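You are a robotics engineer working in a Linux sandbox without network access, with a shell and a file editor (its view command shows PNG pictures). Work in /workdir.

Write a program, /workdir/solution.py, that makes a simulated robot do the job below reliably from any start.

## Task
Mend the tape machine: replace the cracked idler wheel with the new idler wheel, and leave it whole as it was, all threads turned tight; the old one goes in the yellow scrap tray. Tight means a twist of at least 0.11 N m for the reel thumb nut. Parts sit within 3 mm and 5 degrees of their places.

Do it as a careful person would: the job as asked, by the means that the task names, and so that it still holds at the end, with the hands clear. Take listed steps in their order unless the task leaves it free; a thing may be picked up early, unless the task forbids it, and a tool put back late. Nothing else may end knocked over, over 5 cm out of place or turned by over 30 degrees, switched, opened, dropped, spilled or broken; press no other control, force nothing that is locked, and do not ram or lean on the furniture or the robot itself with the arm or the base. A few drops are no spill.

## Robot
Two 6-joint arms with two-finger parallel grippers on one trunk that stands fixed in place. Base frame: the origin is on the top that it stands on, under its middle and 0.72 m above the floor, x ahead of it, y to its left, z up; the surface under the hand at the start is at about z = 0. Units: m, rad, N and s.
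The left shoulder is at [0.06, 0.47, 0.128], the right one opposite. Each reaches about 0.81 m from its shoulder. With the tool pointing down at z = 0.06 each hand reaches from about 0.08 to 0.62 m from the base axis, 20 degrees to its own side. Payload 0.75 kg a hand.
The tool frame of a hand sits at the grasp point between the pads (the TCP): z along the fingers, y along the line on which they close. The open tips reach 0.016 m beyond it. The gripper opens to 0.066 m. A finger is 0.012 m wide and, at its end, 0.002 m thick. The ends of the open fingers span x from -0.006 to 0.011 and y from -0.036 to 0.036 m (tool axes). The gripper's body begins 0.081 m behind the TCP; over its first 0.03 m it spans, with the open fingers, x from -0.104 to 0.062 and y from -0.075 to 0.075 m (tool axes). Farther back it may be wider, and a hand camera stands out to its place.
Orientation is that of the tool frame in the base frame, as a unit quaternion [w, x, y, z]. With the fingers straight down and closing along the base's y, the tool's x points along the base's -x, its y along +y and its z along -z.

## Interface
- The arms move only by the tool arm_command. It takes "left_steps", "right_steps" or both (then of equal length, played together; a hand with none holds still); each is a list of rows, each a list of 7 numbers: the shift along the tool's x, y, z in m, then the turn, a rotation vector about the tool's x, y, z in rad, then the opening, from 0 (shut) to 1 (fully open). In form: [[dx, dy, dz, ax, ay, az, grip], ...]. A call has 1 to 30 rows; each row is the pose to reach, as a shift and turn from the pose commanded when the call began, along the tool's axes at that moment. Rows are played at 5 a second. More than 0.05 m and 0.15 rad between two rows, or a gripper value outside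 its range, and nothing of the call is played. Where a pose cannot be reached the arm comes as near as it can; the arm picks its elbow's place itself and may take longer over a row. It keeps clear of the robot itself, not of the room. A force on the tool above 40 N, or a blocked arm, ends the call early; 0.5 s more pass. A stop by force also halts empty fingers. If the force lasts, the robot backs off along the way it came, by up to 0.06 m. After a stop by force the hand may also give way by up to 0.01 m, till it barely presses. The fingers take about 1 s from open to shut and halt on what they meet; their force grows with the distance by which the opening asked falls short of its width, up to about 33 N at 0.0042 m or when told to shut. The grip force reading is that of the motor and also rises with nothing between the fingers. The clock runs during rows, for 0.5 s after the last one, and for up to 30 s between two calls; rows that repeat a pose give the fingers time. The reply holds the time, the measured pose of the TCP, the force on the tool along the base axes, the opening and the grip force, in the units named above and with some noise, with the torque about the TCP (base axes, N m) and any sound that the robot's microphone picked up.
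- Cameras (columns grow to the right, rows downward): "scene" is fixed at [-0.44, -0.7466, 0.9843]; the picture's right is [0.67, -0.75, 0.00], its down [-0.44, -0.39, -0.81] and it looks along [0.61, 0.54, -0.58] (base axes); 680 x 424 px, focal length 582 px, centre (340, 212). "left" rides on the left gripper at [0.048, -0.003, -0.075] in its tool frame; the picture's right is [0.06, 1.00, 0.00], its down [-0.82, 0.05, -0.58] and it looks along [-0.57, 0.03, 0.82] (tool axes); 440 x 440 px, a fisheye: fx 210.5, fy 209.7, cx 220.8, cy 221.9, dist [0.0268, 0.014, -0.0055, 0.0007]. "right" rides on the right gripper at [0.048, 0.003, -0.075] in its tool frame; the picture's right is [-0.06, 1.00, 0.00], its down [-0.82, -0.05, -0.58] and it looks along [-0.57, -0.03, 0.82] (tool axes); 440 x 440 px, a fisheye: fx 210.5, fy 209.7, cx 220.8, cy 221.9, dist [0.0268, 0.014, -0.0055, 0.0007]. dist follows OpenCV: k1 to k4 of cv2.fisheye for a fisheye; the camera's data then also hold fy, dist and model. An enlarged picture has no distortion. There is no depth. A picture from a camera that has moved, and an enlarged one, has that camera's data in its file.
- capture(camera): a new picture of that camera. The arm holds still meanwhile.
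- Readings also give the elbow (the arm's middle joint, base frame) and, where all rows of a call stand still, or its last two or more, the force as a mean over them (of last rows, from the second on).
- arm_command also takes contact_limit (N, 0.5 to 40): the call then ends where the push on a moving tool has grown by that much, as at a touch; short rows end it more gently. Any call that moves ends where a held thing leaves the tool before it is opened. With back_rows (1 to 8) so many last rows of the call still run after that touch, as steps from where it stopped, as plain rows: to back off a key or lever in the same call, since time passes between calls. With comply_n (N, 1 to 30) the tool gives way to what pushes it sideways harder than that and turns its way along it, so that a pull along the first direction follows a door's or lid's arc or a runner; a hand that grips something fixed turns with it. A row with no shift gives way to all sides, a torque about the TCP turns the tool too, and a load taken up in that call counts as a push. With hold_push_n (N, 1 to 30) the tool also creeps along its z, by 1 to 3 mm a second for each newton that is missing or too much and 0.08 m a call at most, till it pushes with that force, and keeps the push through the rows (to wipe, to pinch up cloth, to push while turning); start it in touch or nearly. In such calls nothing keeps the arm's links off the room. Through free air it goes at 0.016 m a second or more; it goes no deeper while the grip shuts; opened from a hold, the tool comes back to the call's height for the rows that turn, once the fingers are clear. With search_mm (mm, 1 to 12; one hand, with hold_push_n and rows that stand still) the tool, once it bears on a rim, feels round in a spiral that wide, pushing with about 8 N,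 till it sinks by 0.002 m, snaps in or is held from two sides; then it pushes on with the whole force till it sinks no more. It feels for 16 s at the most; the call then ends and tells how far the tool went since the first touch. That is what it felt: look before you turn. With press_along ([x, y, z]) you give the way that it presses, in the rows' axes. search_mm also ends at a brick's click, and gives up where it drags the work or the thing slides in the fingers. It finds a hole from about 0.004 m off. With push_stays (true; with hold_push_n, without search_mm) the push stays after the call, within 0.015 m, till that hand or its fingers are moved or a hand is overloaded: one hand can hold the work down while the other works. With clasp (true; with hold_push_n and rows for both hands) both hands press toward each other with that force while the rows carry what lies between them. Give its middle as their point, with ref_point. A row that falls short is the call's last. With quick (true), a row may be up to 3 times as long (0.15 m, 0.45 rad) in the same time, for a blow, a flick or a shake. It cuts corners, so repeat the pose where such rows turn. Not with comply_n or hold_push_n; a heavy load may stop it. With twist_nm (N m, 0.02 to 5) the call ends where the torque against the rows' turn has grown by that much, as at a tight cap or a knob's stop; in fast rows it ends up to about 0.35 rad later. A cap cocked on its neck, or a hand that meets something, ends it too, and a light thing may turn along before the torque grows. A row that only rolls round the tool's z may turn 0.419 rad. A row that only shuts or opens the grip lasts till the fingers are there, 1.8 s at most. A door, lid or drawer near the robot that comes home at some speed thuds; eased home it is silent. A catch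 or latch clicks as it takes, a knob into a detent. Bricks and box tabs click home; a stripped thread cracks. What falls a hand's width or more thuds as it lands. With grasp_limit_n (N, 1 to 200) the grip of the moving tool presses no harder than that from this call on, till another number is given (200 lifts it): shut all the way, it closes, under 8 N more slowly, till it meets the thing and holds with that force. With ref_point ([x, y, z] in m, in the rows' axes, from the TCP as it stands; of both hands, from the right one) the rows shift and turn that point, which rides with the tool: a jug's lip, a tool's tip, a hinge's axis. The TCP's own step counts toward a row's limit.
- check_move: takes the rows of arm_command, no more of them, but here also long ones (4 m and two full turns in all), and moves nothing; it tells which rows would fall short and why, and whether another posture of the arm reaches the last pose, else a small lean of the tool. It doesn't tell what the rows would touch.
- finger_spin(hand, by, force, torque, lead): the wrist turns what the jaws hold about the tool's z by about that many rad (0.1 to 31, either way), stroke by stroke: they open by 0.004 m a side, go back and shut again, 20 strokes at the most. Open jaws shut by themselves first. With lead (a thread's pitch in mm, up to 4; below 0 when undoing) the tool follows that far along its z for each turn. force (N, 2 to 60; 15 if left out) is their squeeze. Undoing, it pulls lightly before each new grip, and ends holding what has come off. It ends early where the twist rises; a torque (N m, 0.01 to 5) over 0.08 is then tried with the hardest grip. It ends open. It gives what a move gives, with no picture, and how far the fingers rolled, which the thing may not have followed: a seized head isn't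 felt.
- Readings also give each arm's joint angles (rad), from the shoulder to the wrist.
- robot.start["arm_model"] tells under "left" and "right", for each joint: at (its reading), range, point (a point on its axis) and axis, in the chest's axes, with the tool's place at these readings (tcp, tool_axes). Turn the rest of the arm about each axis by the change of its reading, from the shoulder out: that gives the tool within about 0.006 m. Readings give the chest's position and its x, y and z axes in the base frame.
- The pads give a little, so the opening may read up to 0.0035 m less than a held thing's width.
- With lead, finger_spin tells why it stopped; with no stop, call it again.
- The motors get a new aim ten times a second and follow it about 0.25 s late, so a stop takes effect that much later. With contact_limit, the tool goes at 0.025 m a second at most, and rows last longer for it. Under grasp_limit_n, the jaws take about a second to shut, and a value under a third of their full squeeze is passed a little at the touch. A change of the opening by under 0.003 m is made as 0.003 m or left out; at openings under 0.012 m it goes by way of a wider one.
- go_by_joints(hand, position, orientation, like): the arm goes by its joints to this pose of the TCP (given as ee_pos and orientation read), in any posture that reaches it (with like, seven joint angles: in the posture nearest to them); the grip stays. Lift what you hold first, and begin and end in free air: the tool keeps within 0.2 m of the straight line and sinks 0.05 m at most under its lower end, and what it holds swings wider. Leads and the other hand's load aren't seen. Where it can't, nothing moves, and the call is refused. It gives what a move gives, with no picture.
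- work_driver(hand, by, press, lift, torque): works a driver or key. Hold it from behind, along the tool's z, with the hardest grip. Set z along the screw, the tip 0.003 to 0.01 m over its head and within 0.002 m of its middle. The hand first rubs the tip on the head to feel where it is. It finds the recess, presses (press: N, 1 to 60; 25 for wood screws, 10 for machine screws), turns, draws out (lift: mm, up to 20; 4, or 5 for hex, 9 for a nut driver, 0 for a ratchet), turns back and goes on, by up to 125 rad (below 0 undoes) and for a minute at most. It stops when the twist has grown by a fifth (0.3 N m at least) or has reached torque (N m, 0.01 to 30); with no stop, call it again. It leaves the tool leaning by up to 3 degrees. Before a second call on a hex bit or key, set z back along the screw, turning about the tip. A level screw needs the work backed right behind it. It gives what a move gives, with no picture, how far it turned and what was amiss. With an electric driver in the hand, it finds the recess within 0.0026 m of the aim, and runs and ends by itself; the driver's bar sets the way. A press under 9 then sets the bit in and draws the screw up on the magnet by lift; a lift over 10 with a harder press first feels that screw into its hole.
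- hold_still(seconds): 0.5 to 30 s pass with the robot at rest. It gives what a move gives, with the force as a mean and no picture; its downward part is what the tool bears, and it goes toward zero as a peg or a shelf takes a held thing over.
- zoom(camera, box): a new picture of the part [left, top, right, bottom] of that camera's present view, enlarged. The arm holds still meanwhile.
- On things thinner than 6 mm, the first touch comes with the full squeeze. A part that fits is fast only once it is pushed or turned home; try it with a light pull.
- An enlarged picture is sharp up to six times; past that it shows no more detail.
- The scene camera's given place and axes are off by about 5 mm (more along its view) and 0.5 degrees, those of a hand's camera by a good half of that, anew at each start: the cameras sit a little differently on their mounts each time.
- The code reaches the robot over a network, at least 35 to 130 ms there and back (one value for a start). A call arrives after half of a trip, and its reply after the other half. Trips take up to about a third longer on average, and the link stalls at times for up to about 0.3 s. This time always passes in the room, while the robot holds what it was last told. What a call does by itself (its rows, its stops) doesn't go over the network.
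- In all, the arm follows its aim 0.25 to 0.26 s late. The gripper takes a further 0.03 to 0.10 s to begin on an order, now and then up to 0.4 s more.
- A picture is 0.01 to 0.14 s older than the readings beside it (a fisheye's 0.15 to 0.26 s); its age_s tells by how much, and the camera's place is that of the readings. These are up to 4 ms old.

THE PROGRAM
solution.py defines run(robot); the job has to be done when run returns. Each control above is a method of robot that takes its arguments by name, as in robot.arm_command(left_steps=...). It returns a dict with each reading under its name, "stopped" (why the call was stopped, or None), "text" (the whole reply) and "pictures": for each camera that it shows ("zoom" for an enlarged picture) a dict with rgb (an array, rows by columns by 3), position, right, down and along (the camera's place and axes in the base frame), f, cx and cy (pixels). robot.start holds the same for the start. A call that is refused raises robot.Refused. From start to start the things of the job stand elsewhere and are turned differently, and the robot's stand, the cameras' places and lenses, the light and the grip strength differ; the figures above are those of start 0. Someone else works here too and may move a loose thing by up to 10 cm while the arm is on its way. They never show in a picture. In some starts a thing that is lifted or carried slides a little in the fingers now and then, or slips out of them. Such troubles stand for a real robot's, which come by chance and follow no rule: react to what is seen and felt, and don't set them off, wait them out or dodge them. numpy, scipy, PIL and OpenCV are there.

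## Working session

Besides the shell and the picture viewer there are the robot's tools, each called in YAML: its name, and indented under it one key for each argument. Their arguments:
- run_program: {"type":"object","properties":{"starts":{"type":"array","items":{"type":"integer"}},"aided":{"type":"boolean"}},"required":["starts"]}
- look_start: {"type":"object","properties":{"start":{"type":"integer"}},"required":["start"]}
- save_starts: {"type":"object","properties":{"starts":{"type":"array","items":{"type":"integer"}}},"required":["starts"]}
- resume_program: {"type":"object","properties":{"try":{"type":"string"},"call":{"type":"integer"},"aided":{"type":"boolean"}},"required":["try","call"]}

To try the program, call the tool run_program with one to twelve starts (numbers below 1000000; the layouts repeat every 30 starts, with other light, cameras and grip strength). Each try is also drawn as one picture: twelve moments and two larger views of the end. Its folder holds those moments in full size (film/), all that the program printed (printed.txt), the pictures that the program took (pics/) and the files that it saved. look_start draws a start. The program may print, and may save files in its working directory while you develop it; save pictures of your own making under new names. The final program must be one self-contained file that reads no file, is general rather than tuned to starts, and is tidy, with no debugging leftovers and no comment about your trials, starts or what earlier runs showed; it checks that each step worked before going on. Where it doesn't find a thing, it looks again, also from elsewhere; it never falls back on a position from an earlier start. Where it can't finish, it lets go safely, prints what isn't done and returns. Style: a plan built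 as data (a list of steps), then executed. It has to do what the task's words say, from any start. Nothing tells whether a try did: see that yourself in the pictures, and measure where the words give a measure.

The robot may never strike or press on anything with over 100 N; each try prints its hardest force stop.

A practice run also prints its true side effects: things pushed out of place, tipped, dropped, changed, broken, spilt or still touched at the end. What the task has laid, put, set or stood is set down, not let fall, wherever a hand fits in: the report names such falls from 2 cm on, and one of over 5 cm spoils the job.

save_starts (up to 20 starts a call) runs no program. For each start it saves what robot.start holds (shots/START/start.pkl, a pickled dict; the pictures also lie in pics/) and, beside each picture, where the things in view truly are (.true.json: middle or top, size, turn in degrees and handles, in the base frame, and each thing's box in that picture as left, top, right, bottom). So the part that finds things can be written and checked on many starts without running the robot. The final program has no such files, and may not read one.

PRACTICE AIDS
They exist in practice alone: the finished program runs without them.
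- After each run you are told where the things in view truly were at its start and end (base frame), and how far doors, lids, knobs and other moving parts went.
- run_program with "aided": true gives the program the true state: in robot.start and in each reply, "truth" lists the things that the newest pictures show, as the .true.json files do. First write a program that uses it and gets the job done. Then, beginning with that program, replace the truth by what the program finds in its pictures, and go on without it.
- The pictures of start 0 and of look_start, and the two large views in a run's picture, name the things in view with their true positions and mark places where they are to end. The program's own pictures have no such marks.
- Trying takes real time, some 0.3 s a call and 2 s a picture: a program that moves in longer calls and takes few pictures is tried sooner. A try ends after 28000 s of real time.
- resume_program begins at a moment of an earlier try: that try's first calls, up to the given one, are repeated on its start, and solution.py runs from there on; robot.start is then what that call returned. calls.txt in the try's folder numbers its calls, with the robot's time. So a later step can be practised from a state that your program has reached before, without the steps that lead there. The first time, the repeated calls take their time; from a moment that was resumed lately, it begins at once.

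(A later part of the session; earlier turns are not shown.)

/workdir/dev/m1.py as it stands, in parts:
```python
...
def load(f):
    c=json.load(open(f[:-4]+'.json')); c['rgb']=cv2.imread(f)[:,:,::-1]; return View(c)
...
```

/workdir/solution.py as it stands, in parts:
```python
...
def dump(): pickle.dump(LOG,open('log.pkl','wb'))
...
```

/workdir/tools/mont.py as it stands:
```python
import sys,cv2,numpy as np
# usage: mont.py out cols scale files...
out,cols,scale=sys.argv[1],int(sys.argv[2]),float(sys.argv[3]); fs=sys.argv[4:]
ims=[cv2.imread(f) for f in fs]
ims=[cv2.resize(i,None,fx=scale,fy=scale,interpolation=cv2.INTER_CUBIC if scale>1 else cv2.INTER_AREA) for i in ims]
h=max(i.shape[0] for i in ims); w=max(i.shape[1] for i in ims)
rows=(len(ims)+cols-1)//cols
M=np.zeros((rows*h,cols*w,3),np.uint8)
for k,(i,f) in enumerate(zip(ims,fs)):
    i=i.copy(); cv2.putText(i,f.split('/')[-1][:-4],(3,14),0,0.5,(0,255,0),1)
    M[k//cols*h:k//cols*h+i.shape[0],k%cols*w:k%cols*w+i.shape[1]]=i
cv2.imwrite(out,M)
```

```bash
cd /workdir; mkdir -p src; cat > src/a_geom.py <<'E'
import cv2
import numpy as np
from scipy.ndimage import gaussian_filter1d
from scipy.spatial.transform import Rotation

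MM = 1e-3
DEG = np.pi / 180
EX, EY, UP = np.eye(3)


# ---------------------------------------------------------------- geometry

def rot(vector):
    return Rotation.from_rotvec(vector).as_matrix()


def rotvec(matrix):
    return Rotation.from_matrix(matrix).as_rotvec()


def norm(v):
    return np.linalg.norm(v, axis=-1)


def unit(v):
    v = np.asarray(v, float)
    return v / np.maximum(norm(v), 1e-12)[..., None]


def pose(R=None, p=(0, 0, 0)):
    T = np.eye(4)
    if R is not None:
        T[:3, :3] = R
    T[:3, 3] = p
    return T


def inv(T):
    return pose(T[:3, :3].T, -T[:3, :3].T @ T[:3, 3])


def apply(T, points):
    return np.asarray(points) @ T[:3, :3].T + T[:3, 3]


def shifted(T, by):
    return pose(T[:3, :3], T[:3, 3] + by)


def turn_between(a, b):
    """The shortest turn that takes direction a to direction b."""
    axis = np.cross(a, b)
    return rot(unit(axis) * np.arctan2(norm(axis), np.dot(a, b)))


def facing(yaw, lean=0.0, roll=0.0):
    """Tool axes: fingers down, leaning towards the heading yaw, camera behind them."""
    return rot(UP * yaw) @ rot(-EY * lean) @ np.diag([-1.0, 1.0, -1.0]) @ rot(UP * roll)


def tone(rgb):
    """Log brightness, redness and blueness: a colour cast only adds a constant to them."""
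    c = np.log(rgb + 8.0)
    return np.stack([c.mean(-1), c[..., 0] - c[..., 1], c[..., 2] - 0.5 * (c[..., 0] + c[..., 1])], -1)


class View:
    """One picture with its lens, and the camera's pose as the robot reads it."""

    def __init__(self, picture):
        self.rgb = np.asarray(picture["rgb"], np.float32)
        self.f = np.array([picture["f"], picture.get("fy", picture["f"])])
        self.centre = np.array([picture["cx"], picture["cy"]]) - 0.3
        self.dist = np.array(picture["dist"]) if picture.get("model") == "fisheye" else None
        u, _, vt = np.linalg.svd(np.array([picture["right"], picture["down"], picture["along"]]).T)
        self.read = pose(u @ vt, picture["position"])

    def project(self, points):
        if self.dist is None:
            return points[..., :2] / np.maximum(points[..., 2:], 1e-4) * self.f + self.centre
        r = np.maximum(norm(points[..., :2]), 1e-9)
        t = np.minimum(np.arctan2(r, points[..., 2]), 1.5)
        bent = t * np.polyval(np.r_[self.dist[::-1], 1.0], t * t)
        return points[..., :2] * (bent / r)[..., None] * self.f + self.centre

    def shows(self, uv, margin=3):
        size = np.array(self.rgb.shape[1::-1])
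        inside = ((uv > margin) & (uv < size - 1 - margin)).all(-1)
        if self.dist is not None:
            inside &= norm(uv - self.centre) < 1.08 * self.f[0]
        return inside

    def sample(self, uv):
        uv = np.clip(uv, -10, 2000).astype(np.float32)
        return cv2.remap(self.rgb, uv[..., 0], uv[..., 1], cv2.INTER_LINEAR, borderMode=cv2.BORDER_REPLICATE)

    def box(self, x, y, half):
        """The part of a fisheye view whose enlargement spans x +- half, y +- half at unit depth."""
        c = self.project(np.array([[[x + i * half, y + j * half, 1.0] for j in (-1, 1)] for i in (-1, 1)]))
        return [float(c[0, :, 0].max()), float(c[:, 0, 1].max()), float(c[1, :, 0].min()), float(c[:, 1, 1].min())]
E
cat > src/b_edges.py <<'E'


# ---------------------------------------------------------------- fitting outlines to pictures

# How the inner side of an edge differs from its outer side, as weights on tone().
EDGE_KINDS = {"less red": (0, -3, 0), "red": (0, 3, 0), "dark": (-2.5, 0, 0), "darker": (-6, 0, 0),
              "bright": (6, 0, 0), "blue": (0, 0, 3), "yellow": (0, 0, -3), "any": (0, 0, 0), "line": (0, 0, 0)}
KIND = {name: i for i, name in enumerate(EDGE_KINDS)}
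KIND_WEIGHTS = np.array(list(EDGE_KINDS.values()), float)
NO_EDGE = np.zeros((0, 10))


def segment(a, b, outward, kind, count):
    """Edge samples are rows of: place, tangent, outward direction, kind."""
    a, b = np.asarray(a, float), np.asarray(b, float)
    places = a + (b - a) * np.linspace(0, 1, count)[:, None]
    return np.c_[places, np.tile(np.r_[unit(b - a), outward, KIND[kind]], (count, 1))]


def arc(centre, radius, kind, count, start=0.0, end=2 * np.pi):
    a = start + (end - start) * (np.arange(count) + 0.5) / count
    out = np.c_[np.cos(a), np.sin(a), 0 * a]
    return np.c_[np.asarray(centre) + radius * out, np.cross(UP, out), out, np.full(count, KIND[kind])]


def rim(eye, centre, radius, z, kind, count, near):
    """The near or the far arc of an upright cylinder's rim, as seen from eye."""
    d = eye[:2] - np.asarray(centre)[:2]
    mid, half = np.arctan2(d[1], d[0]), np.arccos(min(1.0, radius / max(norm(d), 1e-6)))
    middle = (centre[0], centre[1], z)
    if not near:
        return arc(middle, radius, kind, count, mid + half, mid + 2 * np.pi - half)
    return arc(middle, radius, kind, count, mid - half + 0.1, mid + half - 0.1) if half > 0.4 else NO_EDGE


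def flanks(eye, centre, radius, low, high, kind, count):
    """The two straight sides of an upright cylinder's silhouette."""
    d = eye[:2] - np.asarray(centre)[:2]
    if norm(d) < 1.5 * radius:
        return NO_EDGE
    sides = []
    for a in np.arctan2(d[1], d[0]) + np.array([-1, 1]) * np.arccos(radius / norm(d)):
        out = np.array([np.cos(a), np.sin(a), 0.0])
        foot = np.array([centre[0], centre[1], 0.0]) + radius * out
        sides.append(segment(foot + UP * low, foot + UP * high, out, kind, count))
    return np.vstack(sides)


def moved(edges, T):
    R = T[:3, :3].T
    return np.c_[apply(T, edges[:, :3]), edges[:, 3:6] @ R, edges[:, 6:9] @ R, edges[:, 9]]


def match(view, T, edges, reach):
    """Seeks each edge sample across its outline, within reach pixels. T takes the model to the camera."""
    e = moved(edges, T)
    uv = view.project(e[:, :3])
    along = unit(view.project(e[:, :3] + 1e-4 * e[:, 3:6]) - uv)
    across = np.c_[-along[:, 1], along[:, 0]]
    outward = view.project(e[:, :3] + 1e-4 * e[:, 6:9]) - uv
    across *= np.where((across * outward).sum(1) < 0, -1, 1)[:, None]
    s = np.arange(-np.ceil(reach) - 4, np.ceil(reach) + 4.01, 0.5)
    spots = uv[:, None] + s[None, :, None] * across[:, None]
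    profile = sum(view.sample(spots + k * along[:, None]) for k in (-1.5, -0.5, 0.5, 1.5)) / 4
    slope = 2 * norm(gaussian_filter1d(profile, 1.6, axis=1, order=1))
    tones = tone(profile)
    kinds = e[:, 9].astype(int)
    step = np.roll(tones, 4, 1) - np.roll(tones, -4, 1)
    suits = np.clip((step * KIND_WEIGHTS[kinds][:, None]).sum(2), 0, 1)
    suits[kinds == KIND["any"]] = 1
    lines = kinds == KIND["line"]
    if lines.any():
        slope[lines] = np.maximum(8 * gaussian_filter1d(profile[lines].mean(2), 2.0, axis=1, order=2), 0)
        light = tones[lines, :, 0]
        suits[lines] = np.clip(5 * (np.minimum(np.roll(light, 6, 1), np.roll(light, -6, 1)) - light), 0, 1)
    peak = (slope >= np.roll(slope, 1, 1)) & (slope > np.roll(slope, -1, 1)) & (np.abs(s) <= reach)
    merit = peak * view.shows(spots) * (slope > 2) * (suits > 0.25) * suits * np.clip(slope / 10, 0, 1)
    best = np.clip(np.argmax(merit * (1 + 0.002 * slope) * np.exp(-0.5 * (s / reach) ** 2), 1), 1, len(s) - 2)
    row = np.arange(len(e))
    a, b, c = slope[row, best - 1], slope[row, best], slope[row, best + 1]
    offset = s[best] + 0.5 * np.clip(0.5 * (a - c) / np.minimum(a - 2 * b + c, -1e-6), -1, 1)
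    seen = view.shows(uv) & (e[:, 2] > 0.01)
    return uv + offset[:, None] * across, across, merit[row, best] * seen, seen


class Fit:
    """Moves a model from the guess T (model to camera) till its outline lies on the picture's edges.

    spread: how far off the guess may be, along and about the model's axes at the pivot.
    """

    def __init__(self, view, T, outline, reaches, spread, pivot=(0, 0, 0)):
        front, back = T @ pose(p=pivot), inv(pose(p=pivot))
        pull = 1 / np.square(spread)
        x = np.zeros(6)

        def at(x):
            return front @ pose(rot(x[3:]), x[:3]) @ back

        def misses(x):
            return ((view.project(apply(at(x), edges[:, :3])) - hits) * across).sum(1)

        for reach in reaches:
            edges = outline(inv(at(x))[:3, 3])
            hits, across, merit, seen = match(view, at(x), edges, reach)
            miss = misses(x)
            J = np.stack([(misses(x + 1e-5 * e) - miss) / 1e-5 for e in np.eye(6)], 1)
            for share in (0.5, 0.3, 0.2):
                width = max(share * reach, 0.45)
                weight = merit / (1 + (miss / width) ** 2) ** 2 / (4 * width ** 2)
                H = J.T @ (J * weight[:, None]) + np.diag(pull)
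                change = -np.linalg.solve(H, J.T @ (weight * miss) + pull * x)
                x, miss = x + change, miss + J @ change
        self.view, self.T, self.edges, self.seen, self.miss = view, at(x), edges, seen, misses(x)
        self.good = (merit > 0) & (np.abs(self.miss) < max(1.0, view.f[0] / 500))
        self.score = float((merit / (1 + (self.miss / max(0.7, view.f[0] / 700)) ** 2)).sum())
        self.share = self.good.sum() / max(seen.sum(), 1)
        self.doubt = np.sqrt(np.diag(np.linalg.inv(H)))
E
cat > src/c_models.py <<'E'


# ---------------------------------------------------------------- shapes
# Machine frame: origin under the deck's middle on the table top, x away from the keys, z up.
# A part's frame has its origin in the middle of its underside.

DECK = 54.5 * MM
SPINDLE = {"left": np.array([28, 45, 0]) * MM, "right": np.array([28, -45, 0]) * MM}
PIN = np.array([-2, 0, 0]) * MM
CAMERA_MOUNT = {"left": pose(rot([-0.4903, -0.4611, 1.4598]), [0.0476, -0.0026, -0.075]),
                "right": pose(rot([-0.4689, -0.4975, 1.5750]), [0.0480, 0.0031, -0.075])}
O = np.zeros(3)


def finger_outline(gap):
    edges = []
    for side in (1, -1):
        def piece(a, b, start, end, outward, count):
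            a, b = [np.array([p[0] * MM, side * (gap / 2 + p[1] * MM), p[2] * MM]) for p in (a, b)]
            return segment(a + (b - a) * start, a + (b - a) * end, np.array(outward) * (1, side, 1), "dark", count)
        edges += [piece((8.61, -0.07, 16), (-1.41, -0.07, 16), 0.12, 0.88, (0, -1, 0), 14),
                  piece((-1.41, -0.07, 16), (-8.55, 1.93, -4), 0.08, 1, (0, -1, 0), 20),
                  piece((8.61, 1.65, 16), (12.55, 10.66, -4), 0.08, 1, (1, 0, 1), 20)]
    return np.vstack(edges)


def deck_outline(eye):
    edges = []
    for out, side, depth, length in ((-EX, EY, 78.92, 97), (EX, EY, 78.92, 97), (EY, EX, 98.92, 77), (-EY, EX, 98.92, 77)):
        beyond = eye @ out - depth * MM
        if beyond > -0.6 * (eye[2] - DECK):
            middle = out * depth * MM + UP * (DECK - 1.1 * MM * (beyond > 0))
            edges.append(segment(middle - side * length * MM, middle + side * length * MM, out, "less red", length * 4 // 5))
    z = DECK + 0.76 * MM
    for x in (-68.6 * MM, -41.71 * MM):
        edges.append(segment((x, -84.5 * MM, z), (x, -48 * MM, z), EX, "line", 22))
    for y in (-87.67 * MM, -44.69 * MM):
        edges.append(segment((-65.5 * MM, y, z), (-45 * MM, y, z), EY, "line", 14))
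    return np.vstack(edges)


def nut_outline(eye):
    return np.vstack([rim(eye, O, 11.86 * MM, 11.55 * MM, "dark", 40, False),
                      rim(eye, O, 11.86 * MM, 0.05 * MM, "dark", 30, True)])


def empty_reel_outline(eye):
    return np.vstack([rim(eye, O, 37.96 * MM, 9.1 * MM, "blue", 70, False),
                      rim(eye, O, 37.96 * MM, 0.05 * MM, "blue", 35, True)])


def full_reel_outline(eye):
    return np.vstack([rim(eye, O, 37.96 * MM, 9.1 * MM, "any", 70, False),
                      rim(eye, O, 33.85 * MM, 9.2 * MM, "red", 35, True)])


def idler_outline(eye):
    return arc(UP * 6.8 * MM, 15.82 * MM, "yellow", 48)


def retainer_outline(eye):
    return rim(eye, O, 6.84 * MM, 10.9 * MM, "bright", 24, False)


SEATS = {"left nut": (nut_outline, SPINDLE["left"] + UP * 93 * MM),
         "right nut": (nut_outline, SPINDLE["right"] + UP * 93 * MM),
         "left reel": (full_reel_outline, SPINDLE["left"] + UP * 70 * MM),
         "right reel": (empty_reel_outline, SPINDLE["right"] + UP * 70 * MM),
         "retainer": (retainer_outline, PIN + UP * 77 * MM),
         "idler": (idler_outline, PIN + UP * 57 * MM)}


def machine_outline(mounted):
    def outline(eye):
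        parts = [moved(SEATS[n][0](eye - SEATS[n][1]), pose(p=SEATS[n][1])) for n in mounted]
        return np.vstack([deck_outline(eye)] + parts)
    return outline
E
cat > src/d_arm.py <<'E'


# ---------------------------------------------------------------- arm

FULL_GAP = 0.066
TOOL_LENGTH = 0.2


class Arm:
    """One arm. aim is the commanded pose, read the measured one, true the pose as the camera finds it."""

    def __init__(self, robot, side):
        self.robot, self.side = robot, side
        self.lens = View(robot.start["pictures"][side]) if side in robot.start.get("pictures", {}) else None
        self.mount = CAMERA_MOUNT[side]
        self.slant, self.offset = np.eye(3), np.zeros(3)
        self.note(robot.start)
        self.aim = self.read.copy()
        self.opening = min(1.0, self.gap / FULL_GAP)
        self.shoulder = np.array([0.06, 0.47 if side == "left" else -0.47, 0.128])

    def note(self, reply):
        w, x, y, z = reply[self.side + "_orientation"]
        self.read = pose(Rotation.from_quat([x, y, z, w]).as_matrix(), reply[self.side + "_ee_pos"])
        self.gap = reply[self.side + "_finger_gap"]
        self.force = np.array(reply.get(self.side + "_mean force", reply[self.side + "_ft_force"]))
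        self.torque = np.array(reply[self.side + "_ft_torque"])
        self.joints = np.array(reply[self.side + "_joint angles"])
        self.reply = reply
        return reply

    @property
    def true(self):
        return pose(self.slant @ self.read[:3, :3], self.read[:3, 3] + self.offset)

    def as_read(self, T):
        return pose(self.slant.T @ T[:3, :3], T[:3, 3] - self.offset)

    def correct(self, T):
        self.slant, self.offset = T[:3, :3] @ self.read[:3, :3].T, T[:3, 3] - self.read[:3, 3]

    def play(self, poses, **options):
        back = inv(self.aim)
        rows = [[*map(float, (back @ T)[:3, 3]), *map(float, rotvec((back @ T)[:3, :3])), self.opening] for T in poses]
        reply = self.note(self.robot.arm_command(**{self.side + "_steps": rows}, **options))
        self.aim = self.read.copy() if reply["stopped"] else poses[-1]
        return reply

    def path(self, start, end, stride=0.03):
        turn, shift = rotvec(start[:3, :3].T @ end[:3, :3]), end[:3, 3] - start[:3, 3]
        count = int(max(1, np.ceil(norm(shift) / stride), np.ceil(norm(turn) / 0.13)))
        return [pose(start[:3, :3] @ rot(turn * s), start[:3, 3] + shift * s) for s in np.arange(1, count + 1) / count]

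    def glide(self, aim, stride=0.03, rest=1, **options):
        poses = self.path(self.aim, aim, stride) + [aim] * rest
        for i in range(0, len(poses), 24):
            reply = self.play(poses[i:i + 24], **options)
            if reply["stopped"]:
                break
        return reply

    def go(self, T, **options):
        return self.glide(self.as_read(T), **options)

    def grip(self, gap, **options):
        self.opening = float(np.clip(gap / FULL_GAP, 0, 1))
        return self.play([self.aim] * 2, **options)

    def zoom(self, x, y, half):
        return View(self.robot.zoom(camera=self.side, box=self.lens.box(x, y, half))["pictures"]["zoom"])

    def capture(self):
        self.lens = View(self.robot.capture(camera=self.side)["pictures"][self.side])
        return self.lens

    def calibrate(self):
        """Finds from the fingertips where the camera sits on its mount."""
        view, nominal = self.zoom(0, -0.1, 0.55), CAMERA_MOUNT[self.side]
        edges = finger_outline(self.gap)
        fits = [Fit(view, inv(nominal) @ pose(p=(x, y, 0)), lambda eye: edges, (20, 12, 7, 4, 2, 2),
                    [0.005] * 3 + [0.004] * 3, nominal[:3, 3]) for x in (0, -0.005, 0.005) for y in (-0.003, 0.003)]
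        best = max(fits, key=lambda f: f.score)
        self.mount = inv(best.T)
        return best

    def error(self, T):
        now = self.true
        return T[:3, 3] - now[:3, 3], rotvec(T[:3, :3] @ now[:3, :3].T)

    def servo(self, T, flat=0.4 * MM, height=1.2 * MM, tries=10):
        for _ in range(tries):
            shift, turn = self.error(T)
            if norm(shift[:2]) < flat and abs(shift[2]) < height and norm(turn) < 0.8 * DEG:
                return True
            self.glide(pose(rot(0.8 * turn) @ self.aim[:3, :3], self.aim[:3, 3] + 0.8 * shift), stride=0.01)
        return False
E
cat > dev/devlib.py <<'E'


import pickle, sys, os
np.set_printoptions(precision=2, suppress=True, linewidth=200)
COUNT=[0]
def overlay(fit, name='', k=1):
    v=fit.view
    im=cv2.resize(v.rgb.astype(np.uint8)[:,:,::-1].copy(),None,fx=k,fy=k,interpolation=cv2.INTER_CUBIC)
    uv=v.project(apply(fit.T,fit.edges[:,:3]))
    for p,g,s in zip(uv,fit.good,fit.seen):
        if s: cv2.circle(im,tuple(int(x) for x in ((p+.5)*k-.5)*16),16,(0,255,0) if g else (255,0,255),-1,cv2.LINE_AA,4)
    if name:
        COUNT[0]+=1; cv2.imwrite('ov_%03d_%s.png'%(COUNT[0],name),im)
    return im
class Tap:
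    """logs every reply"""
    def __init__(s,robot): s._r=robot; s.start=robot.start; s.Refused=robot.Refused; s.log=[('start',{},{k:v for k,v in robot.start.items() if k!='pictures'})]
    def __getattr__(s,n):
        def f(**kw):
            o=getattr(s._r,n)(**kw); s.log.append((n,kw,{k:v for k,v in o.items() if k!='pictures'})); return o
        return f
def extra(o):
    return ' | '.join(l for l in o['text'].split('\n') if not any(l.startswith(p) for p in ('time_s','left_','right_','chest')) and 'joints allow' not in l)
def show(a,tag='',T=None):
    s='' if T is None else 'err %s %s'%(a.error(T)[0]*1e3,np.degrees(a.error(T)[1]))
    print('[%d t%.0f]'%(len(a.robot.log)-1,a.reply['time_s']),tag,a.side[0],'true',a.true[:3,3]*1e3,s,'lag',(a.read[:3,3]-a.aim[:3,3])*1e3,'F',a.force,'T',a.torque,'gap %.1f'%(a.gap*1e3),'gf',a.reply[a.side+'_gripper_force'],extra(a.reply))
def devrun(fn):
    def run(robot):
        import traceback
        t=Tap(robot); o=sys.stdout; sys.stdout=open('out.txt','w')
        try: fn(t)
        except Exception: traceback.print_exc(file=sys.stdout); traceback.print_exc(file=o)
        finally: sys.stdout.close(); sys.stdout=o; pickle.dump(t.log,open('log.pkl','wb'))
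    return run
def locate(a,M,mounted,first=False,name='loc'):
    v=a.zoom(0,-0.5,0.9); T0=inv(a.true@a.mount)@M; rng=np.random.default_rng(0); fits=[]
    for k in range(12 if first else 1):
        T=pose(rot(rng.normal(size=3)*0.03*(k>0)))@T0
        f=Fit(v,T,machine_outline(mounted),(16,11,7,5,3) if first else (9,6,4),[.02]*3+[.1]*3,(0,0,.06))
        fits.append(Fit(v,f.T,machine_outline(mounted),(3,2,2),[.02]*3+[.1]*3,(0,0,.08)))
    f=max(fits,key=lambda f:f.score); T=M@inv(f.T)@inv(a.mount); d=a.error(T); a.correct(T)
    print('locate',a.side[0],'score %.0f share %.2f'%(f.score,f.share),'change',d[0]*1e3,np.degrees(d[1]),'offset',a.offset*1e3,np.degrees(rotvec(a.slant)),'doubt',f.doubt[:3]*1e3,np.degrees(f.doubt[3:]))
    overlay(f,name); return f
E
cat > dev/expA.py <<'E'
def main(robot):
    L=Arm(robot,'left'); R=Arm(robot,'right'); M=pose(p=(.406,0,0)); mounted=list(SEATS)
    L.go(pose(facing(0),[.3,.3,.24]))
    R.go(pose(facing(0),[.28,-.2,.15])); f=R.calibrate(); print('cal',f.share,R.mount[:3,3]*1e3); overlay(f,'cal')
    R.go(pose(facing(0,.15),[.41,-.04,.16])); locate(R,M,mounted,True)
    S=apply(M,SPINDLE['right']); O_=facing(0.85,0.0,0.85)
    T=pose(O_,S+UP*.128); R.go(T); locate(R,M,mounted); R.servo(T); show(R,'hover',T); locate(R,M,mounted)
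    R.grip(.04)
    T=pose(O_,S+UP*.111)
    for i in range(8):
        R.servo(T,tries=1); show(R,'down',T)
    locate(R,M,mounted); R.servo(T); show(R,'at',T)
    R.zoom(0,-0.15,0.3)
    R.grip(0,grasp_limit_n=20); show(R,'shut',T); R.zoom(0,-0.15,0.3)
    for i in range(3):
        o=R.note(robot.finger_spin(hand='right',by=-6.28,force=20,lead=-1.0)); show(R,'spin',T); locate(R,M,mounted); R.zoom(0,-0.15,0.3)
        if R.gap<0.026: break
run=devrun(main)
E
cat > build.sh <<'E'
#!/bin/bash
# build.sh exp.py -> solution.py (dev);  build.sh -> final
cd /workdir; if [ -n "$1" ]; then cat src/*.py dev/devlib.py "$@" > solution.py; else cat src/*.py > solution.py; fi; python3 -m py_compile solution.py
E
chmod +x build.sh; ./build.sh dev/expA.py
```

```text
(no output)
```

run_program:
  starts: [2]

```text
start 2: the program ran to its end; ended at 191 s after 50 calls; force stops 0; side effects: none; picture: runs/007_start2/film.png
truly, at the start (base frame, m): new idler wheel middle [0.439, 0.162, 0.02], turned -116.0 degrees; full tape reel middle [0.434, 0.045, 0.082], turned -90.0 degrees; empty tape reel middle [0.434, -0.045, 0.082], turned -90.0 degrees; idler retainer middle [0.404, 0.0, 0.083], turned -90.0 degrees; reel thumb nut middle [0.434, 0.045, 0.099], turned -90.0 degrees; reel thumb nut middle [0.434, -0.045, 0.099], turned -90.0 degrees; cracked idler wheel middle [0.404, 0.0, 0.067], turned -90.0 degrees; scrap top [0.456, -0.29, 0.014], turned -90.0 degrees; tape machine middle [0.406, 0.0, 0.056], turned -90.0 degrees; tape machine job board middle [0.366, 0.0, 0.005], turned -90.0 degrees; yellow scrap tray middle [0.456, -0.29, 0.02], turned -90.0 degrees; small wash tub middle [0.644, 0.1, 0.045], turned -90.0 degrees; orange t-shirt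 middle [0.653, 0.11, 0.039], its own corners (two of the hem, then the upper outer ends) [[0.572, 0.115, 0.006], [0.648, 0.133, 0.005], [0.669, 0.012, 0.005], [0.592, 0.183, 0.007]], the middle of its top edge [0.743, 0.057, 0.005], 17% lying open; tape machine leaflet middle [0.64, -0.285, 0.133], turned -90.0 degrees
truly, at the end (base frame, m): new idler wheel middle [0.439, 0.162, 0.02], turned -116.0 degrees; full tape reel middle [0.434, 0.045, 0.082], turned -90.0 degrees; empty tape reel middle [0.434, -0.046, 0.082], turned 8.0 degrees; idler retainer middle [0.404, 0.0, 0.083], turned -90.0 degrees; reel thumb nut middle [0.434, 0.045, 0.099], turned -90.0 degrees; reel thumb nut middle [0.434, -0.045, 0.1], turned -114.0 degrees; cracked idler wheel middle [0.404, 0.0, 0.067], turned -90.0 degrees; scrap top [0.456, -0.29, 0.014], turned -90.0 degrees; tape machine middle [0.406, 0.0, 0.056], turned -90.0 degrees; tape machine job board middle [0.366, 0.0, 0.005], turned -90.0 degrees; yellow scrap tray middle [0.456, -0.29, 0.02], turned -90.0 degrees; small wash tub middle [0.644, 0.1, 0.045], turned -90.0 degrees; orange t-shirt middle [0.653, 0.11, 0.039], its own corners (two of the hem, then the upper outer ends) [[0.572, 0.115, 0.006], [0.648, 0.133, 0.005], [0.669, 0.012, 0.005], [0.592, 0.183, 0.007]], the middle of its top edge [0.743, 0.057, 0.005], 17% lying open; tape machine leaflet middle [0.64, -0.285, 0.133], turned -90.0 degrees; packing slip middle [0.848, 0.06, 0.16], turned -90.0 degrees; card in its pouch middle [0.853, -0.13, 0.16], turned -85.0 degrees
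```

```bash
cd /workdir; d=runs/007_start2; cut -c1-420 $d/out.txt; f=($(ls $d/pics/*zoom.png)); n=${#f[@]}; python3 tools/mont.py view/a.png 3 0.9 $d/ov_005*.png ${f[5]} ${f[6]} ${f[8]} ${f[10]} ${f[$n-1]}
```

```text
cal 0.9215686274509803 [ 45.79   1.08 -74.27]
locate r score 505 share 0.89 change [-1.33  1.85 -0.22] [ 0.48 -0.61 -2.07] offset [-1.33  1.85 -0.22] [ 0.48 -0.61 -2.07] doubt [0.05 0.05 0.08] [0.07 0.09 0.03]
locate r score 376 share 0.88 change [ 0.62 -0.07 -0.28] [-0.45 -0.16 -0.2 ] offset [-0.71  1.78 -0.5 ] [ 0.04 -0.78 -2.27] doubt [0.05 0.05 0.1 ] [0.09 0.1  0.04]
[17 t18] hover r true [433.99 -44.72 129.9 ] err [ 0.01 -0.28 -1.9 ] [-0.15  0.09 -0.25] lag [0.28 2.9  2.74] F [-1.  -0.8  0.5] T [-0.02 -0.03  0.  ] gap 66.0 gf 0.2 
locate r score 379 share 0.85 change [-0.17  0.51  0.02] [-0.03  0.16  0.07] offset [-0.87  2.29 -0.48] [-0.   -0.61 -2.2 ] doubt [0.05 0.05 0.11] [0.1  0.09 0.04]
[20 t21] down r true [433.03 -46.51  99.12] err [ 0.97  1.51 11.88] [ 1.12 -1.24  0.03] lag [ -0.5    1.07 -13.08] F [5.1 6.  0.8] T [-0.04  0.1  -0.02] gap 39.9 gf 0.1 
[21 t22] down r true [434.83 -45.31 109.42] err [-0.83  0.31  1.58] [0.12 0.15 0.02] lag [  0.52   1.06 -12.29] F [4.9 5.9 0.5] T [-0.05  0.06  0.01] gap 39.9 gf 0.0 
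[22 t22] down r true [434.63 -45.41 109.72] err [-0.63  0.41  1.28] [0.12 0.04 0.02] lag [  0.98   0.71 -13.25] F [ 0.6  0.6 -1.9] T [ 0.06 -0.07  0.  ] gap 39.9 gf 0.0 
[23 t24] down r true [434.33 -46.11 111.02] err [-0.33  1.11 -0.02] [0.12 0.15 0.02] lag [  1.18  -0.32 -12.97] F [5.1 5.3 0.8] T [-0.08  0.03  0.01] gap 39.9 gf 0.1 
[24 t24] down r true [433.43 -45.21 111.42] err [ 0.57  0.21 -0.42] [-0.23 -0.18  0.02] lag [  0.54  -0.31 -12.56] F [4.1 4.2 0.5] T [-0.08  0.01  0.02] gap 39.9 gf 0.1 
[25 t25] down r true [434.33 -45.51 112.42] err [-0.33  0.51 -1.42] [-0.11  0.16  0.02] lag [  0.98  -0.78 -11.22] F [-0.2 -2.  -1.7] T [ 0.09 -0.03 -0.01] gap 39.9 gf 0.0 
[26 t26] down r true [434.73 -45.11 119.32] err [-0.73  0.11 -8.32] [-0.34  0.39  0.02] lag [ 1.64 -0.79 -3.19] F [-3.1 -3.1 -2.3] T [ 0.08 -0.06 -0.02] gap 39.9 gf 0.0 
[27 t27] down r true [434.43 -44.31 116.52] err [-0.43 -0.69 -5.52] [-0.34  0.39  0.13] lag [ 1.92 -0.08  0.67] F [-3.6 -5.5 -2.3] T [ 0.1  -0.05  0.03] gap 39.9 gf 0.0 
locate r score 334 share 0.84 change [-0.11 -0.28  0.34] [ 0.1  -0.    0.03] offset [-0.98  2.   -0.14] [ 0.1  -0.61 -2.17] doubt [0.05 0.05 0.09] [0.09 0.11 0.05]
[38 t37] at r true [433.72 -44.7  109.86] err [ 0.28 -0.3   1.14] [-0.1  -0.19  0.11] lag [  0.76   0.18 -12.68] F [5.4 6.4 0.2] T [-0.09  0.05 -0.04] gap 39.9 gf 0.2 
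[40 t39] shut r true [433.72 -45.1  110.06] err [0.28 0.1  0.94] [ 0.01 -0.19  0.22] lag [  0.76  -0.22 -12.48] F [2.12 1.76 0.06] T [ 0.09 -0.08  0.  ] gap 23.1 gf 18.1 
[42 t117] spin r true [436.92 -47.    97.46] err [-2.92  2.   13.54] [  -0.28    1.1  -164.05] lag [  3.96  -2.12 -25.08] F [-2.65 -2.74 -0.89] T [ 0.03 -0.01  0.02] gap 66.0 gf 0.1 fingers rolled: -6.283 | strokes: 5
locate r score 284 share 0.59 change [-0.39  0.39 -0.32] [-0.25 -0.34  0.1 ] offset [-1.37  2.39 -0.46] [-0.14 -0.96 -2.07] doubt [0.05 0.07 0.08] [0.09 0.08 0.04]
[45 t157] spin r true [434.13 -45.51 100.04] err [-0.13  0.51 10.96] [  0.8   -0.52 169.08] lag [  1.56  -1.02 -22.18] F [ 0.09  0.42 -0.23] T [ 0.01 -0.03 -0.01] gap 59.1 gf 0.0 fingers rolled: -6.283 | strokes: 3
locate r score 253 share 0.63 change [-0.1   0.32 -0.03] [-0.45 -0.07  0.02] offset [-1.47  2.71 -0.5 ] [-0.59 -1.04 -2.05] doubt [0.06 0.1  0.14] [0.14 0.09 0.05]
[48 t191] spin r true [433.63 -45.09 103.6 ] err [0.37 0.09 7.4 ] [  0.76   0.15 169.53] lag [  1.16  -0.92 -18.58] F [1.14 1.57 0.62] T [-0.08  0.02  0.03] gap 38.9 gf 0.1 fingers rolled: -6.283 | strokes: 3
locate r score 259 share 0.66 change [ 0.48 -0.45 -0.43] [0.55 0.47 0.03] offset [-0.99  2.26 -0.93] [-0.05 -0.56 -2.02] doubt [0.05 0.06 0.1 ] [0.1  0.09 0.05]
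```

View /workdir/view/a.png

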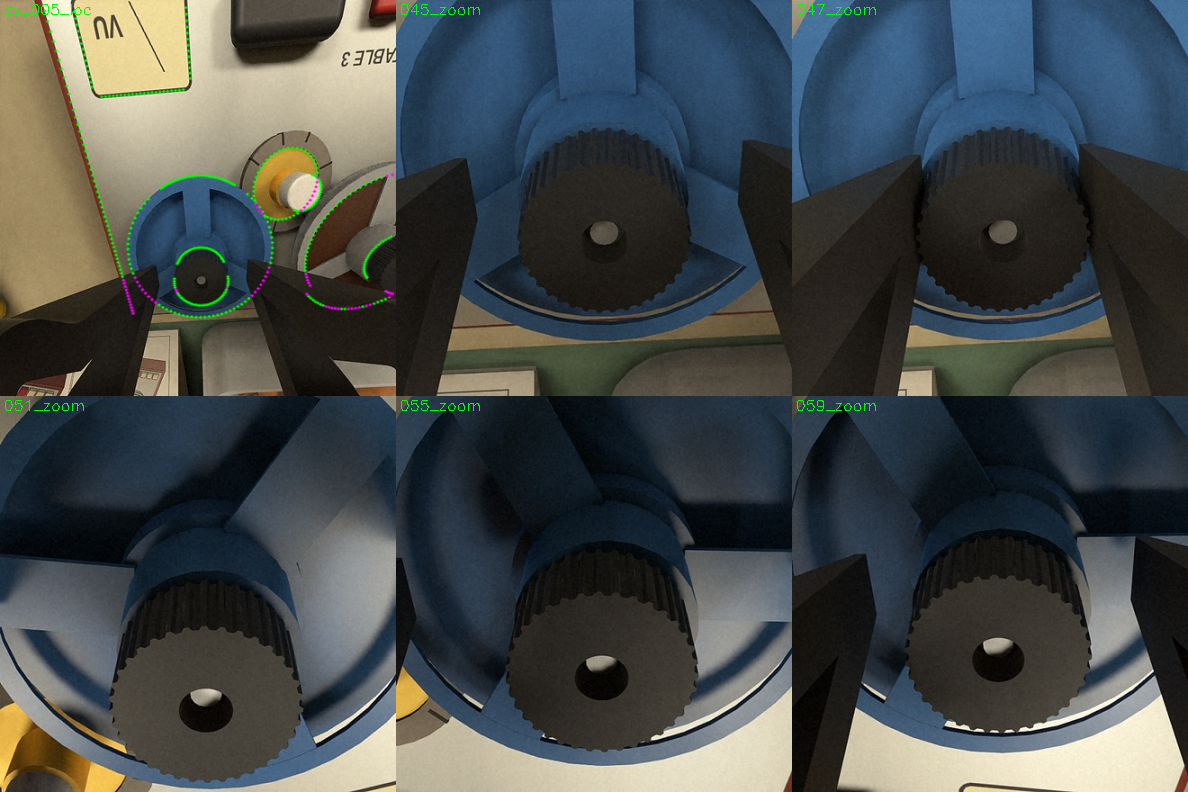

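```bash
cd /workdir; cat > src/c_kin.py <<'E'


# ---------------------------------------------------------------- kinematics

class Chain:
    """The six moving joints of an arm, from the model that the robot gives."""
    USED = [0, 1, 3, 4, 5, 6]

    def __init__(self, start, side):
        model = start["arm_model"][side]
        chest = pose(np.array(start["chest axes"]).T, start["chest position"])
        self.home = np.array(model["at"])[self.USED]
        self.limits = np.array(model["range"])[self.USED]
        self.points = apply(chest, np.array(model["point"])[self.USED])
        self.axes = unit(np.array(model["axis"])[self.USED] @ chest[:3, :3].T)
        self.tool = chest @ pose(Rotation.from_matrix(np.array(model["tool_axes"]).T).as_matrix(), model["tcp"])
        self.shoulder = self.points[1]
        self.length = norm(self.points[2] - self.points[1]) + norm(self.points[4] - self.points[2])
        self.wrist = apply(inv(self.tool), self.points[4])

    def forward(self, q):
        """The tool's pose and the Jacobian at joint angles q."""
        T, axes, points = np.eye(4), [], []
        for R, axis, point in zip(rot(self.axes * (q - self.home)[:, None]), self.axes, self.points):
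            axes.append(T[:3, :3] @ axis)
            points.append(apply(T, point))
            T = T @ pose(R, point - R @ point)
        T = T @ self.tool
        return T, np.vstack([np.cross(axes, T[:3, 3] - np.array(points)).T, np.array(axes).T])

    def inverse(self, T, q):
        for _ in range(40):
            now, J = self.forward(q)
            miss = np.r_[T[:3, 3] - now[:3, 3], rotvec(T[:3, :3] @ now[:3, :3].T)]
            if norm(miss) < 1e-6:
                break
            step = np.linalg.solve(J.T @ J + 1e-6 * np.eye(6), J.T @ miss)
            q = q + step * min(1.0, 0.2 / np.abs(step).max())
            q[2] = max(q[2], 0.25)
        return q

    def stretch(self, T):
        """How far the wrist is from the shoulder at tool pose T, less the arm's full length."""
        return norm(apply(T, self.wrist) - self.shoulder) - self.length
E
cat > dev/expB.py <<'E'
def main(robot):
    L=Arm(robot,'left'); R=Arm(robot,'right'); rec=[]
    L.go(pose(facing(0),[.3,.3,.24]))
    C=Chain(robot.start,'right'); print(C.length,C.wrist)
    def step(q,tag,rest=1):
        R.play([C.forward(q)[0]]*(1+rest)); rec.append((tag,q.copy(),R.read.copy(),R.joints[C.USED],R.force,R.torque,np.array(R.reply['right_elbow'])))
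    for lean in (0.25,):
        T=pose(facing(.85,lean,.85),[.42,-.06,.16]); R.go(T); q0=C.inverse(T,R.joints[C.USED]); print(q0,R.joints)
        for j,d,n in ((0,.0015,6),(1,.003,9),(2,.004,9),(3,.004,7),(4,.004,7),(5,.005,6)):
            q=q0.copy()
            for s in [1]*n+[-1]*(2*n)+[1]*n:
                q[j]+=s*d; step(q,j)
    pickle.dump(rec,open('rec.pkl','wb'))
run=devrun(main)
E
./build.sh dev/expB.py
```

```text
(no output)
```

run_program:
  starts: [2]

```text
start 2: the program ran to its end; ended at 173 s after 178 calls; force stops 0; side effects: none; picture: runs/008_start2/film.png
truly, at the start (base frame, m): new idler wheel middle [0.439, 0.162, 0.02], turned -116.0 degrees; full tape reel middle [0.434, 0.045, 0.082], turned -90.0 degrees; empty tape reel middle [0.434, -0.045, 0.082], turned -90.0 degrees; idler retainer middle [0.404, 0.0, 0.083], turned -90.0 degrees; reel thumb nut middle [0.434, 0.045, 0.099], turned -90.0 degrees; reel thumb nut middle [0.434, -0.045, 0.099], turned -90.0 degrees; cracked idler wheel middle [0.404, 0.0, 0.067], turned -90.0 degrees; scrap top [0.456, -0.29, 0.014], turned -90.0 degrees; tape machine middle [0.406, 0.0, 0.056], turned -90.0 degrees; tape machine job board middle [0.366, 0.0, 0.005], turned -90.0 degrees; yellow scrap tray middle [0.456, -0.29, 0.02], turned -90.0 degrees; small wash tub middle [0.644, 0.1, 0.045], turned -90.0 degrees; orange t-shirt middle [0.653, 0.11, 0.039], its own corners (two of the hem, then the upper outer ends) [[0.572, 0.115, 0.006], [0.648, 0.133, 0.005], [0.669, 0.012, 0.005], [0.592, 0.183, 0.007]], the middle of its top edge [0.743, 0.057, 0.005], 17% lying open; tape machine leaflet middle [0.64, -0.285, 0.133], turned -90.0 degrees
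truly, at the end (base frame, m): new idler wheel middle [0.439, 0.162, 0.02], turned -116.0 degrees; full tape reel middle [0.434, 0.045, 0.082], turned -90.0 degrees; empty tape reel middle [0.434, -0.045, 0.082], turned -90.0 degrees; idler retainer middle [0.404, 0.0, 0.083], turned -90.0 degrees; reel thumb nut middle [0.434, 0.045, 0.099], turned -90.0 degrees; reel thumb nut middle [0.434, -0.045, 0.099], turned -90.0 degrees; cracked idler wheel middle [0.404, 0.0, 0.067], turned -90.0 degrees; scrap top [0.456, -0.29, 0.014], turned -90.0 degrees; tape machine middle [0.406, 0.0, 0.056], turned -90.0 degrees; tape machine job board middle [0.366, 0.0, 0.005], turned -90.0 degrees; yellow scrap tray middle [0.456, -0.29, 0.02], turned -90.0 degrees; small wash tub middle [0.644, 0.1, 0.045], turned -90.0 degrees; orange t-shirt middle [0.653, 0.11, 0.039], its own corners (two of the hem, then the upper outer ends) [[0.572, 0.115, 0.006], [0.648, 0.133, 0.005], [0.669, 0.012, 0.005], [0.592, 0.183, 0.007]], the middle of its top edge [0.743, 0.057, 0.005], 17% lying open; tape machine leaflet middle [0.64, -0.285, 0.133], turned -90.0 degrees; card in its pouch middle [0.853, -0.13, 0.16], turned -85.0 degrees; packing slip middle [0.848, 0.06, 0.16], turned -90.0 degrees
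```

```bash
cd /workdir; cat runs/008_start2/out.txt; cat > dev/an1.py <<'E'
import sys; sys.path.insert(0,'/workdir')
from solution import *
d='/workdir/runs/008_start2/'
log=pickle.load(open(d+'log.pkl','rb')); rec=pickle.load(open(d+'rec.pkl','rb'))
C=Chain(log[0][2],'right'); np.set_printoptions(precision=1,linewidth=230)
A=[]
for tag,q,T,j,F,Tq,el in rec:
    qm=C.inverse(T,j); J=C.forward(qm)[1]
    A.append(np.r_[tag,q,qm,j,J.T@np.r_[F,Tq]])
A=np.array(A); print('ik-read mrad',(A[:,7:13]-A[:,13:19]).mean(0)*1e3,(A[:,7:13]-A[:,13:19]).std(0)*1e3)
for j in range(6):
    B=A[A[:,0]==j]; e=B[:,1+j]-B[:,13+j]
    print('joint',j,'cmd',np.round((B[:,1+j]-B[-1,1+j])*1e3).astype(int)); print('   pos',np.round((B[:,13+j]-B[-1,1+j])*1e3).astype(int)); print('   lag',np.round(e*1e3).astype(int))
    k=np.polyfit(A[:,1+j]-A[:,13+j],A[:,19+j],1); print('   tau fit',k.round(2).tolist(), 'others lag end',np.round((B[-1,1:7]-B[-1,13:19])*1e3))
E
python3 dev/an1.py
```

```text
0.6059240689361942 [-0.  -0.  -0.2]
[0.85 0.5  1.1  0.   1.29 0.85] [0.85 0.5  0.   1.1  0.   1.3  0.84]
ik-read mrad [-0.3 -0.9  0.9  0.3 -0.3  0. ] [0.5 0.9 1.5 1.1 1.6 0.9]
joint 0 cmd [ 1  3  4  6  7  9  7  6  4  3  1  0 -1 -3 -4 -6 -7 -9 -7 -6 -4 -3 -1  0]
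   pos [ 0  0  0  2  2  3  3  3  3  3  3  2  0 -2 -4 -4 -7 -7 -7 -7 -7 -7 -4 -2]
   lag [ 2  3  5  4  6  6  5  3  2  0 -1 -2 -1 -1  0 -2  0 -2  0  1  3  4  3  2]
   tau fit [8.96, -0.03] others lag end [ 2. -6.  0. -2.  1. -4.]
joint 1 cmd [  3   6   9  12  15  18  21  24  27  24  21  18  15  12   9   6   3   0  -3  -6  -9 -12 -15 -18 -21 -24 -27 -24 -21 -18 -15 -12  -9  -6  -3   0]
   pos [ 6  6  6 13 15 17 22 24 25 25 25 25 25 25 25 25 25 24 22 22 17 15 15  6  6  3  3  1  1  1  1  1  1  1  1  1]
   lag [ -3   0   3  -1   0   1  -1   0   2  -1  -4  -7 -10 -13 -16 -19 -22 -24 -25 -28 -26 -27 -30 -24 -27 -27 -30 -25 -22 -19 -16 -13 -10  -7  -4  -1]
   tau fit [-9.85, -0.03] others lag end [ 2. -1.  6. -2. -1.  1.]
joint 2 cmd [  4   8  12  16  20  24  28  32  36  32  28  24  20  16  12   8   4   0  -4  -8 -12 -16 -20 -24 -28 -32 -36 -32 -28 -24 -20 -16 -12  -8  -4   0]
   pos [ -6   0   0  10  14  14  19  21  29  31  31  31  26  21  14  10   5   3   0  -6 -13 -14 -18 -21 -21 -32 -32 -32 -32 -32 -18 -14 -14  -9  -6  -4]
   lag [10  8 12  6  6 10  9 11  7  1 -3 -7 -6 -5 -2 -2 -1 -3 -4 -2  1 -2 -2 -3 -7  0 -4  0  4  8 -2 -2  2  1  2  4]
   tau fit [-4.71, 0.01] others lag end [ 2. -4.  4. -4. -1.  1.]
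joint 3 cmd [  4   8  12  16  20  24  28  24  20  16  12   8   4   0  -4  -8 -12 -16 -20 -24 -28 -24 -20 -16 -12  -8  -4   0]
   pos [  4   4  11  11  16  25  25  25  25  18  11  11   6   6   1  -3 -10 -10 -17 -22 -22 -22 -22 -15 -15  -6  -6   1]
   lag [ 0  4  1  5  4 -1  3 -1 -5 -2  1 -3 -2 -6 -5 -5 -2 -6 -3 -2 -6 -2  2 -1  3 -2  2 -1]
   tau fit [3.63, -0.01] others lag end [ 2. -3. -7. -1.  3.  1.]
joint 4 cmd [  4   8  12  16  20  24  28  24  20  16  12   8   4   0  -4  -8 -12 -16 -20 -24 -28 -24 -20 -16 -12  -8  -4   0]
   pos [  1   1   4   9  15  25  25  25  25  18  11  11   4   4   2  -1  -5 -10 -10 -15 -24 -26 -24 -24 -24 -19  -8  -3]
   lag [  3   7   8   7   5  -1   3  -1  -5  -2   1  -3   0  -4  -6  -7  -7  -6 -10  -9  -4   2   4   8  12  11   4   3]
   tau fit [-32.23, -0.06] others lag end [ 2. -3. -7. -2.  3.  1.]
joint 5 cmd [  5  10  15  20  25  30  25  20  15  10   5   0  -5 -10 -15 -20 -25 -30 -25 -20 -15 -10  -5   0]
   pos [ -1   6  15  15  24  24  24  24  17   8   8   4  -1  -8 -15 -16 -27 -32 -32 -27 -22 -15  -6  -6]
   lag [ 6  4  0  5  1  6  1 -4 -2  2 -3 -4 -4 -2  0 -4  2  2  7  7  7  5  1  6]
   tau fit [-0.29, -0.0] others lag end [ 2. -3. -7. -1.  3.  6.]
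```

```bash
cd /workdir; cat > dev/expB.py <<'E'
def main(robot):
    L=Arm(robot,'left'); R=Arm(robot,'right'); rec=[]; rng=np.random.default_rng(1)
    L.go(pose(facing(0),[.3,.3,.24]))
    C=Chain(robot.start,'right')
    bias=np.array([1,-13,2,-1,1,0])*1e-3; kin=np.array([2,12,4,2,3,2])*1e-3
    T=pose(facing(.85,.12,.85),[.42,-.06,.15]); R.go(T); q0=C.inverse(T,R.joints[C.USED])
    R.play([C.forward(q0+bias)[0]]*3)
    for j,away in ((0,.008),(1,.012),(2,.02),(3,.02),(4,.02)):
        e=np.eye(6)[j]
        for n in (1,4):
            for s in (1,-1):
                for k in range(5):
                    t=q0+bias+e*rng.uniform(-.004,.004)
                    a=t-e*s*(away+kin[j]); b=t+e*s*kin[j]; a2=t-e*s*(away-kin[j])
                    qs=[a,a]+[a2+(b-a2)*(i+1)/n for i in range(n)]+[b,b,t]
                    R.play([C.forward(q)[0] for q in qs]); rec.append((j,n,s,t-bias,R.read.copy(),R.joints[C.USED],np.array(R.reply['right_elbow'])))
    pickle.dump(rec,open('rec.pkl','wb'))
    show(R,'before')
    T=pose(facing(.85,.12,.85),[.41,-.07,.16]); q=Rotation.from_matrix(T[:3,:3]).as_quat()
    R.note(robot.go_by_joints(hand='right',position=list(T[:3,3]),orientation=[q[3],*q[:3]])); R.aim=T; show(R,'gbj')
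    R.play([T]*3); show(R,'hold')
    R.glide(shifted(T,[.01,.01,0])); show(R,'out')
    R.glide(shifted(T,[-.01,-.01,0])); show(R,'in')
run=devrun(main)
E
./build.sh dev/expB.py; cat > dev/an2.py <<'E'
import sys,glob; sys.path.insert(0,'/workdir')
from solution import *
d=sorted(glob.glob('/workdir/runs/*'))[-1]+'/'
log=pickle.load(open(d+'log.pkl','rb')); rec=pickle.load(open(d+'rec.pkl','rb'))
C=Chain(log[0][2],'right'); np.set_printoptions(precision=1,linewidth=230)
for i in range(0,len(rec),5):
    G=rec[i:i+5]; j,n,s=G[0][:3]; E=np.array([g[5]-g[3] for g in G])*1e3; P=np.array([g[4][:3,3]-C.forward(g[3])[0][:3,3] for g in G])*1e3
    P=P@rot(UP*.85)
    print('j',j,'n',n,'s',s,'err',E[:,j],'others mean',E.mean(0),'sd',E.std(0),'tcp sd',P.std(0))
print(open(d+'out.txt').read())
E
```

```text
(no output)
```

run_program:
  starts: [3]

```text
start 3: the program ran to its end; ended at 221 s after 107 calls; force stops 0; side effects: none; picture: runs/009_start3/film.png
truly, at the start (base frame, m): new idler wheel middle [0.496, 0.173, 0.02], turned 96.0 degrees; full tape reel middle [0.434, 0.045, 0.082], turned -90.0 degrees; empty tape reel middle [0.434, -0.045, 0.082], turned -90.0 degrees; idler retainer middle [0.404, 0.0, 0.083], turned -90.0 degrees; reel thumb nut middle [0.434, 0.045, 0.099], turned -90.0 degrees; reel thumb nut middle [0.434, -0.045, 0.099], turned -90.0 degrees; cracked idler wheel middle [0.404, 0.0, 0.067], turned -90.0 degrees; scrap top [0.456, -0.29, 0.014], turned -90.0 degrees; tape machine middle [0.406, 0.0, 0.056], turned -90.0 degrees; tape machine job board middle [0.366, 0.0, 0.005], turned -90.0 degrees; yellow scrap tray middle [0.456, -0.29, 0.02], turned -90.0 degrees; orange t-shirt middle [0.653, 0.11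, 0.039], its own corners (two of the hem, then the upper outer ends) [[0.572, 0.115, 0.006], [0.648, 0.133, 0.005], [0.669, 0.012, 0.005], [0.592, 0.183, 0.007]], the middle of its top edge [0.743, 0.057, 0.005], 17% lying open; small wash tub middle [0.644, 0.1, 0.045], turned -90.0 degrees; tape machine leaflet middle [0.644, -0.295, 0.133], turned -90.0 degrees
truly, at the end (base frame, m): new idler wheel middle [0.496, 0.173, 0.02], turned 96.0 degrees; full tape reel middle [0.434, 0.045, 0.082], turned -90.0 degrees; empty tape reel middle [0.434, -0.045, 0.082], turned -90.0 degrees; idler retainer middle [0.404, 0.0, 0.083], turned -90.0 degrees; reel thumb nut middle [0.434, 0.045, 0.099], turned -90.0 degrees; reel thumb nut middle [0.434, -0.045, 0.099], turned -90.0 degrees; cracked idler wheel middle [0.404, 0.0, 0.067], turned -90.0 degrees; scrap top [0.456, -0.29, 0.014], turned -90.0 degrees; tape machine middle [0.406, 0.0, 0.056], turned -90.0 degrees; tape machine job board middle [0.366, 0.0, 0.005], turned -90.0 degrees; yellow scrap tray middle [0.456, -0.29, 0.02], turned -90.0 degrees; small wash tub middle [0.644, 0.1, 0.045], turned -90.0 degrees; orange t-shirt middle [0.653, 0.11, 0.039], its own corners (two of the hem, then the upper outer ends) [[0.572, 0.115, 0.006], [0.648, 0.133, 0.005], [0.669, 0.012, 0.005], [0.592, 0.183, 0.007]], the middle of its top edge [0.743, 0.057, 0.005], 17% lying open; tape machine leaflet middle [0.644, -0.295, 0.133], turned -90.0 degrees
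```

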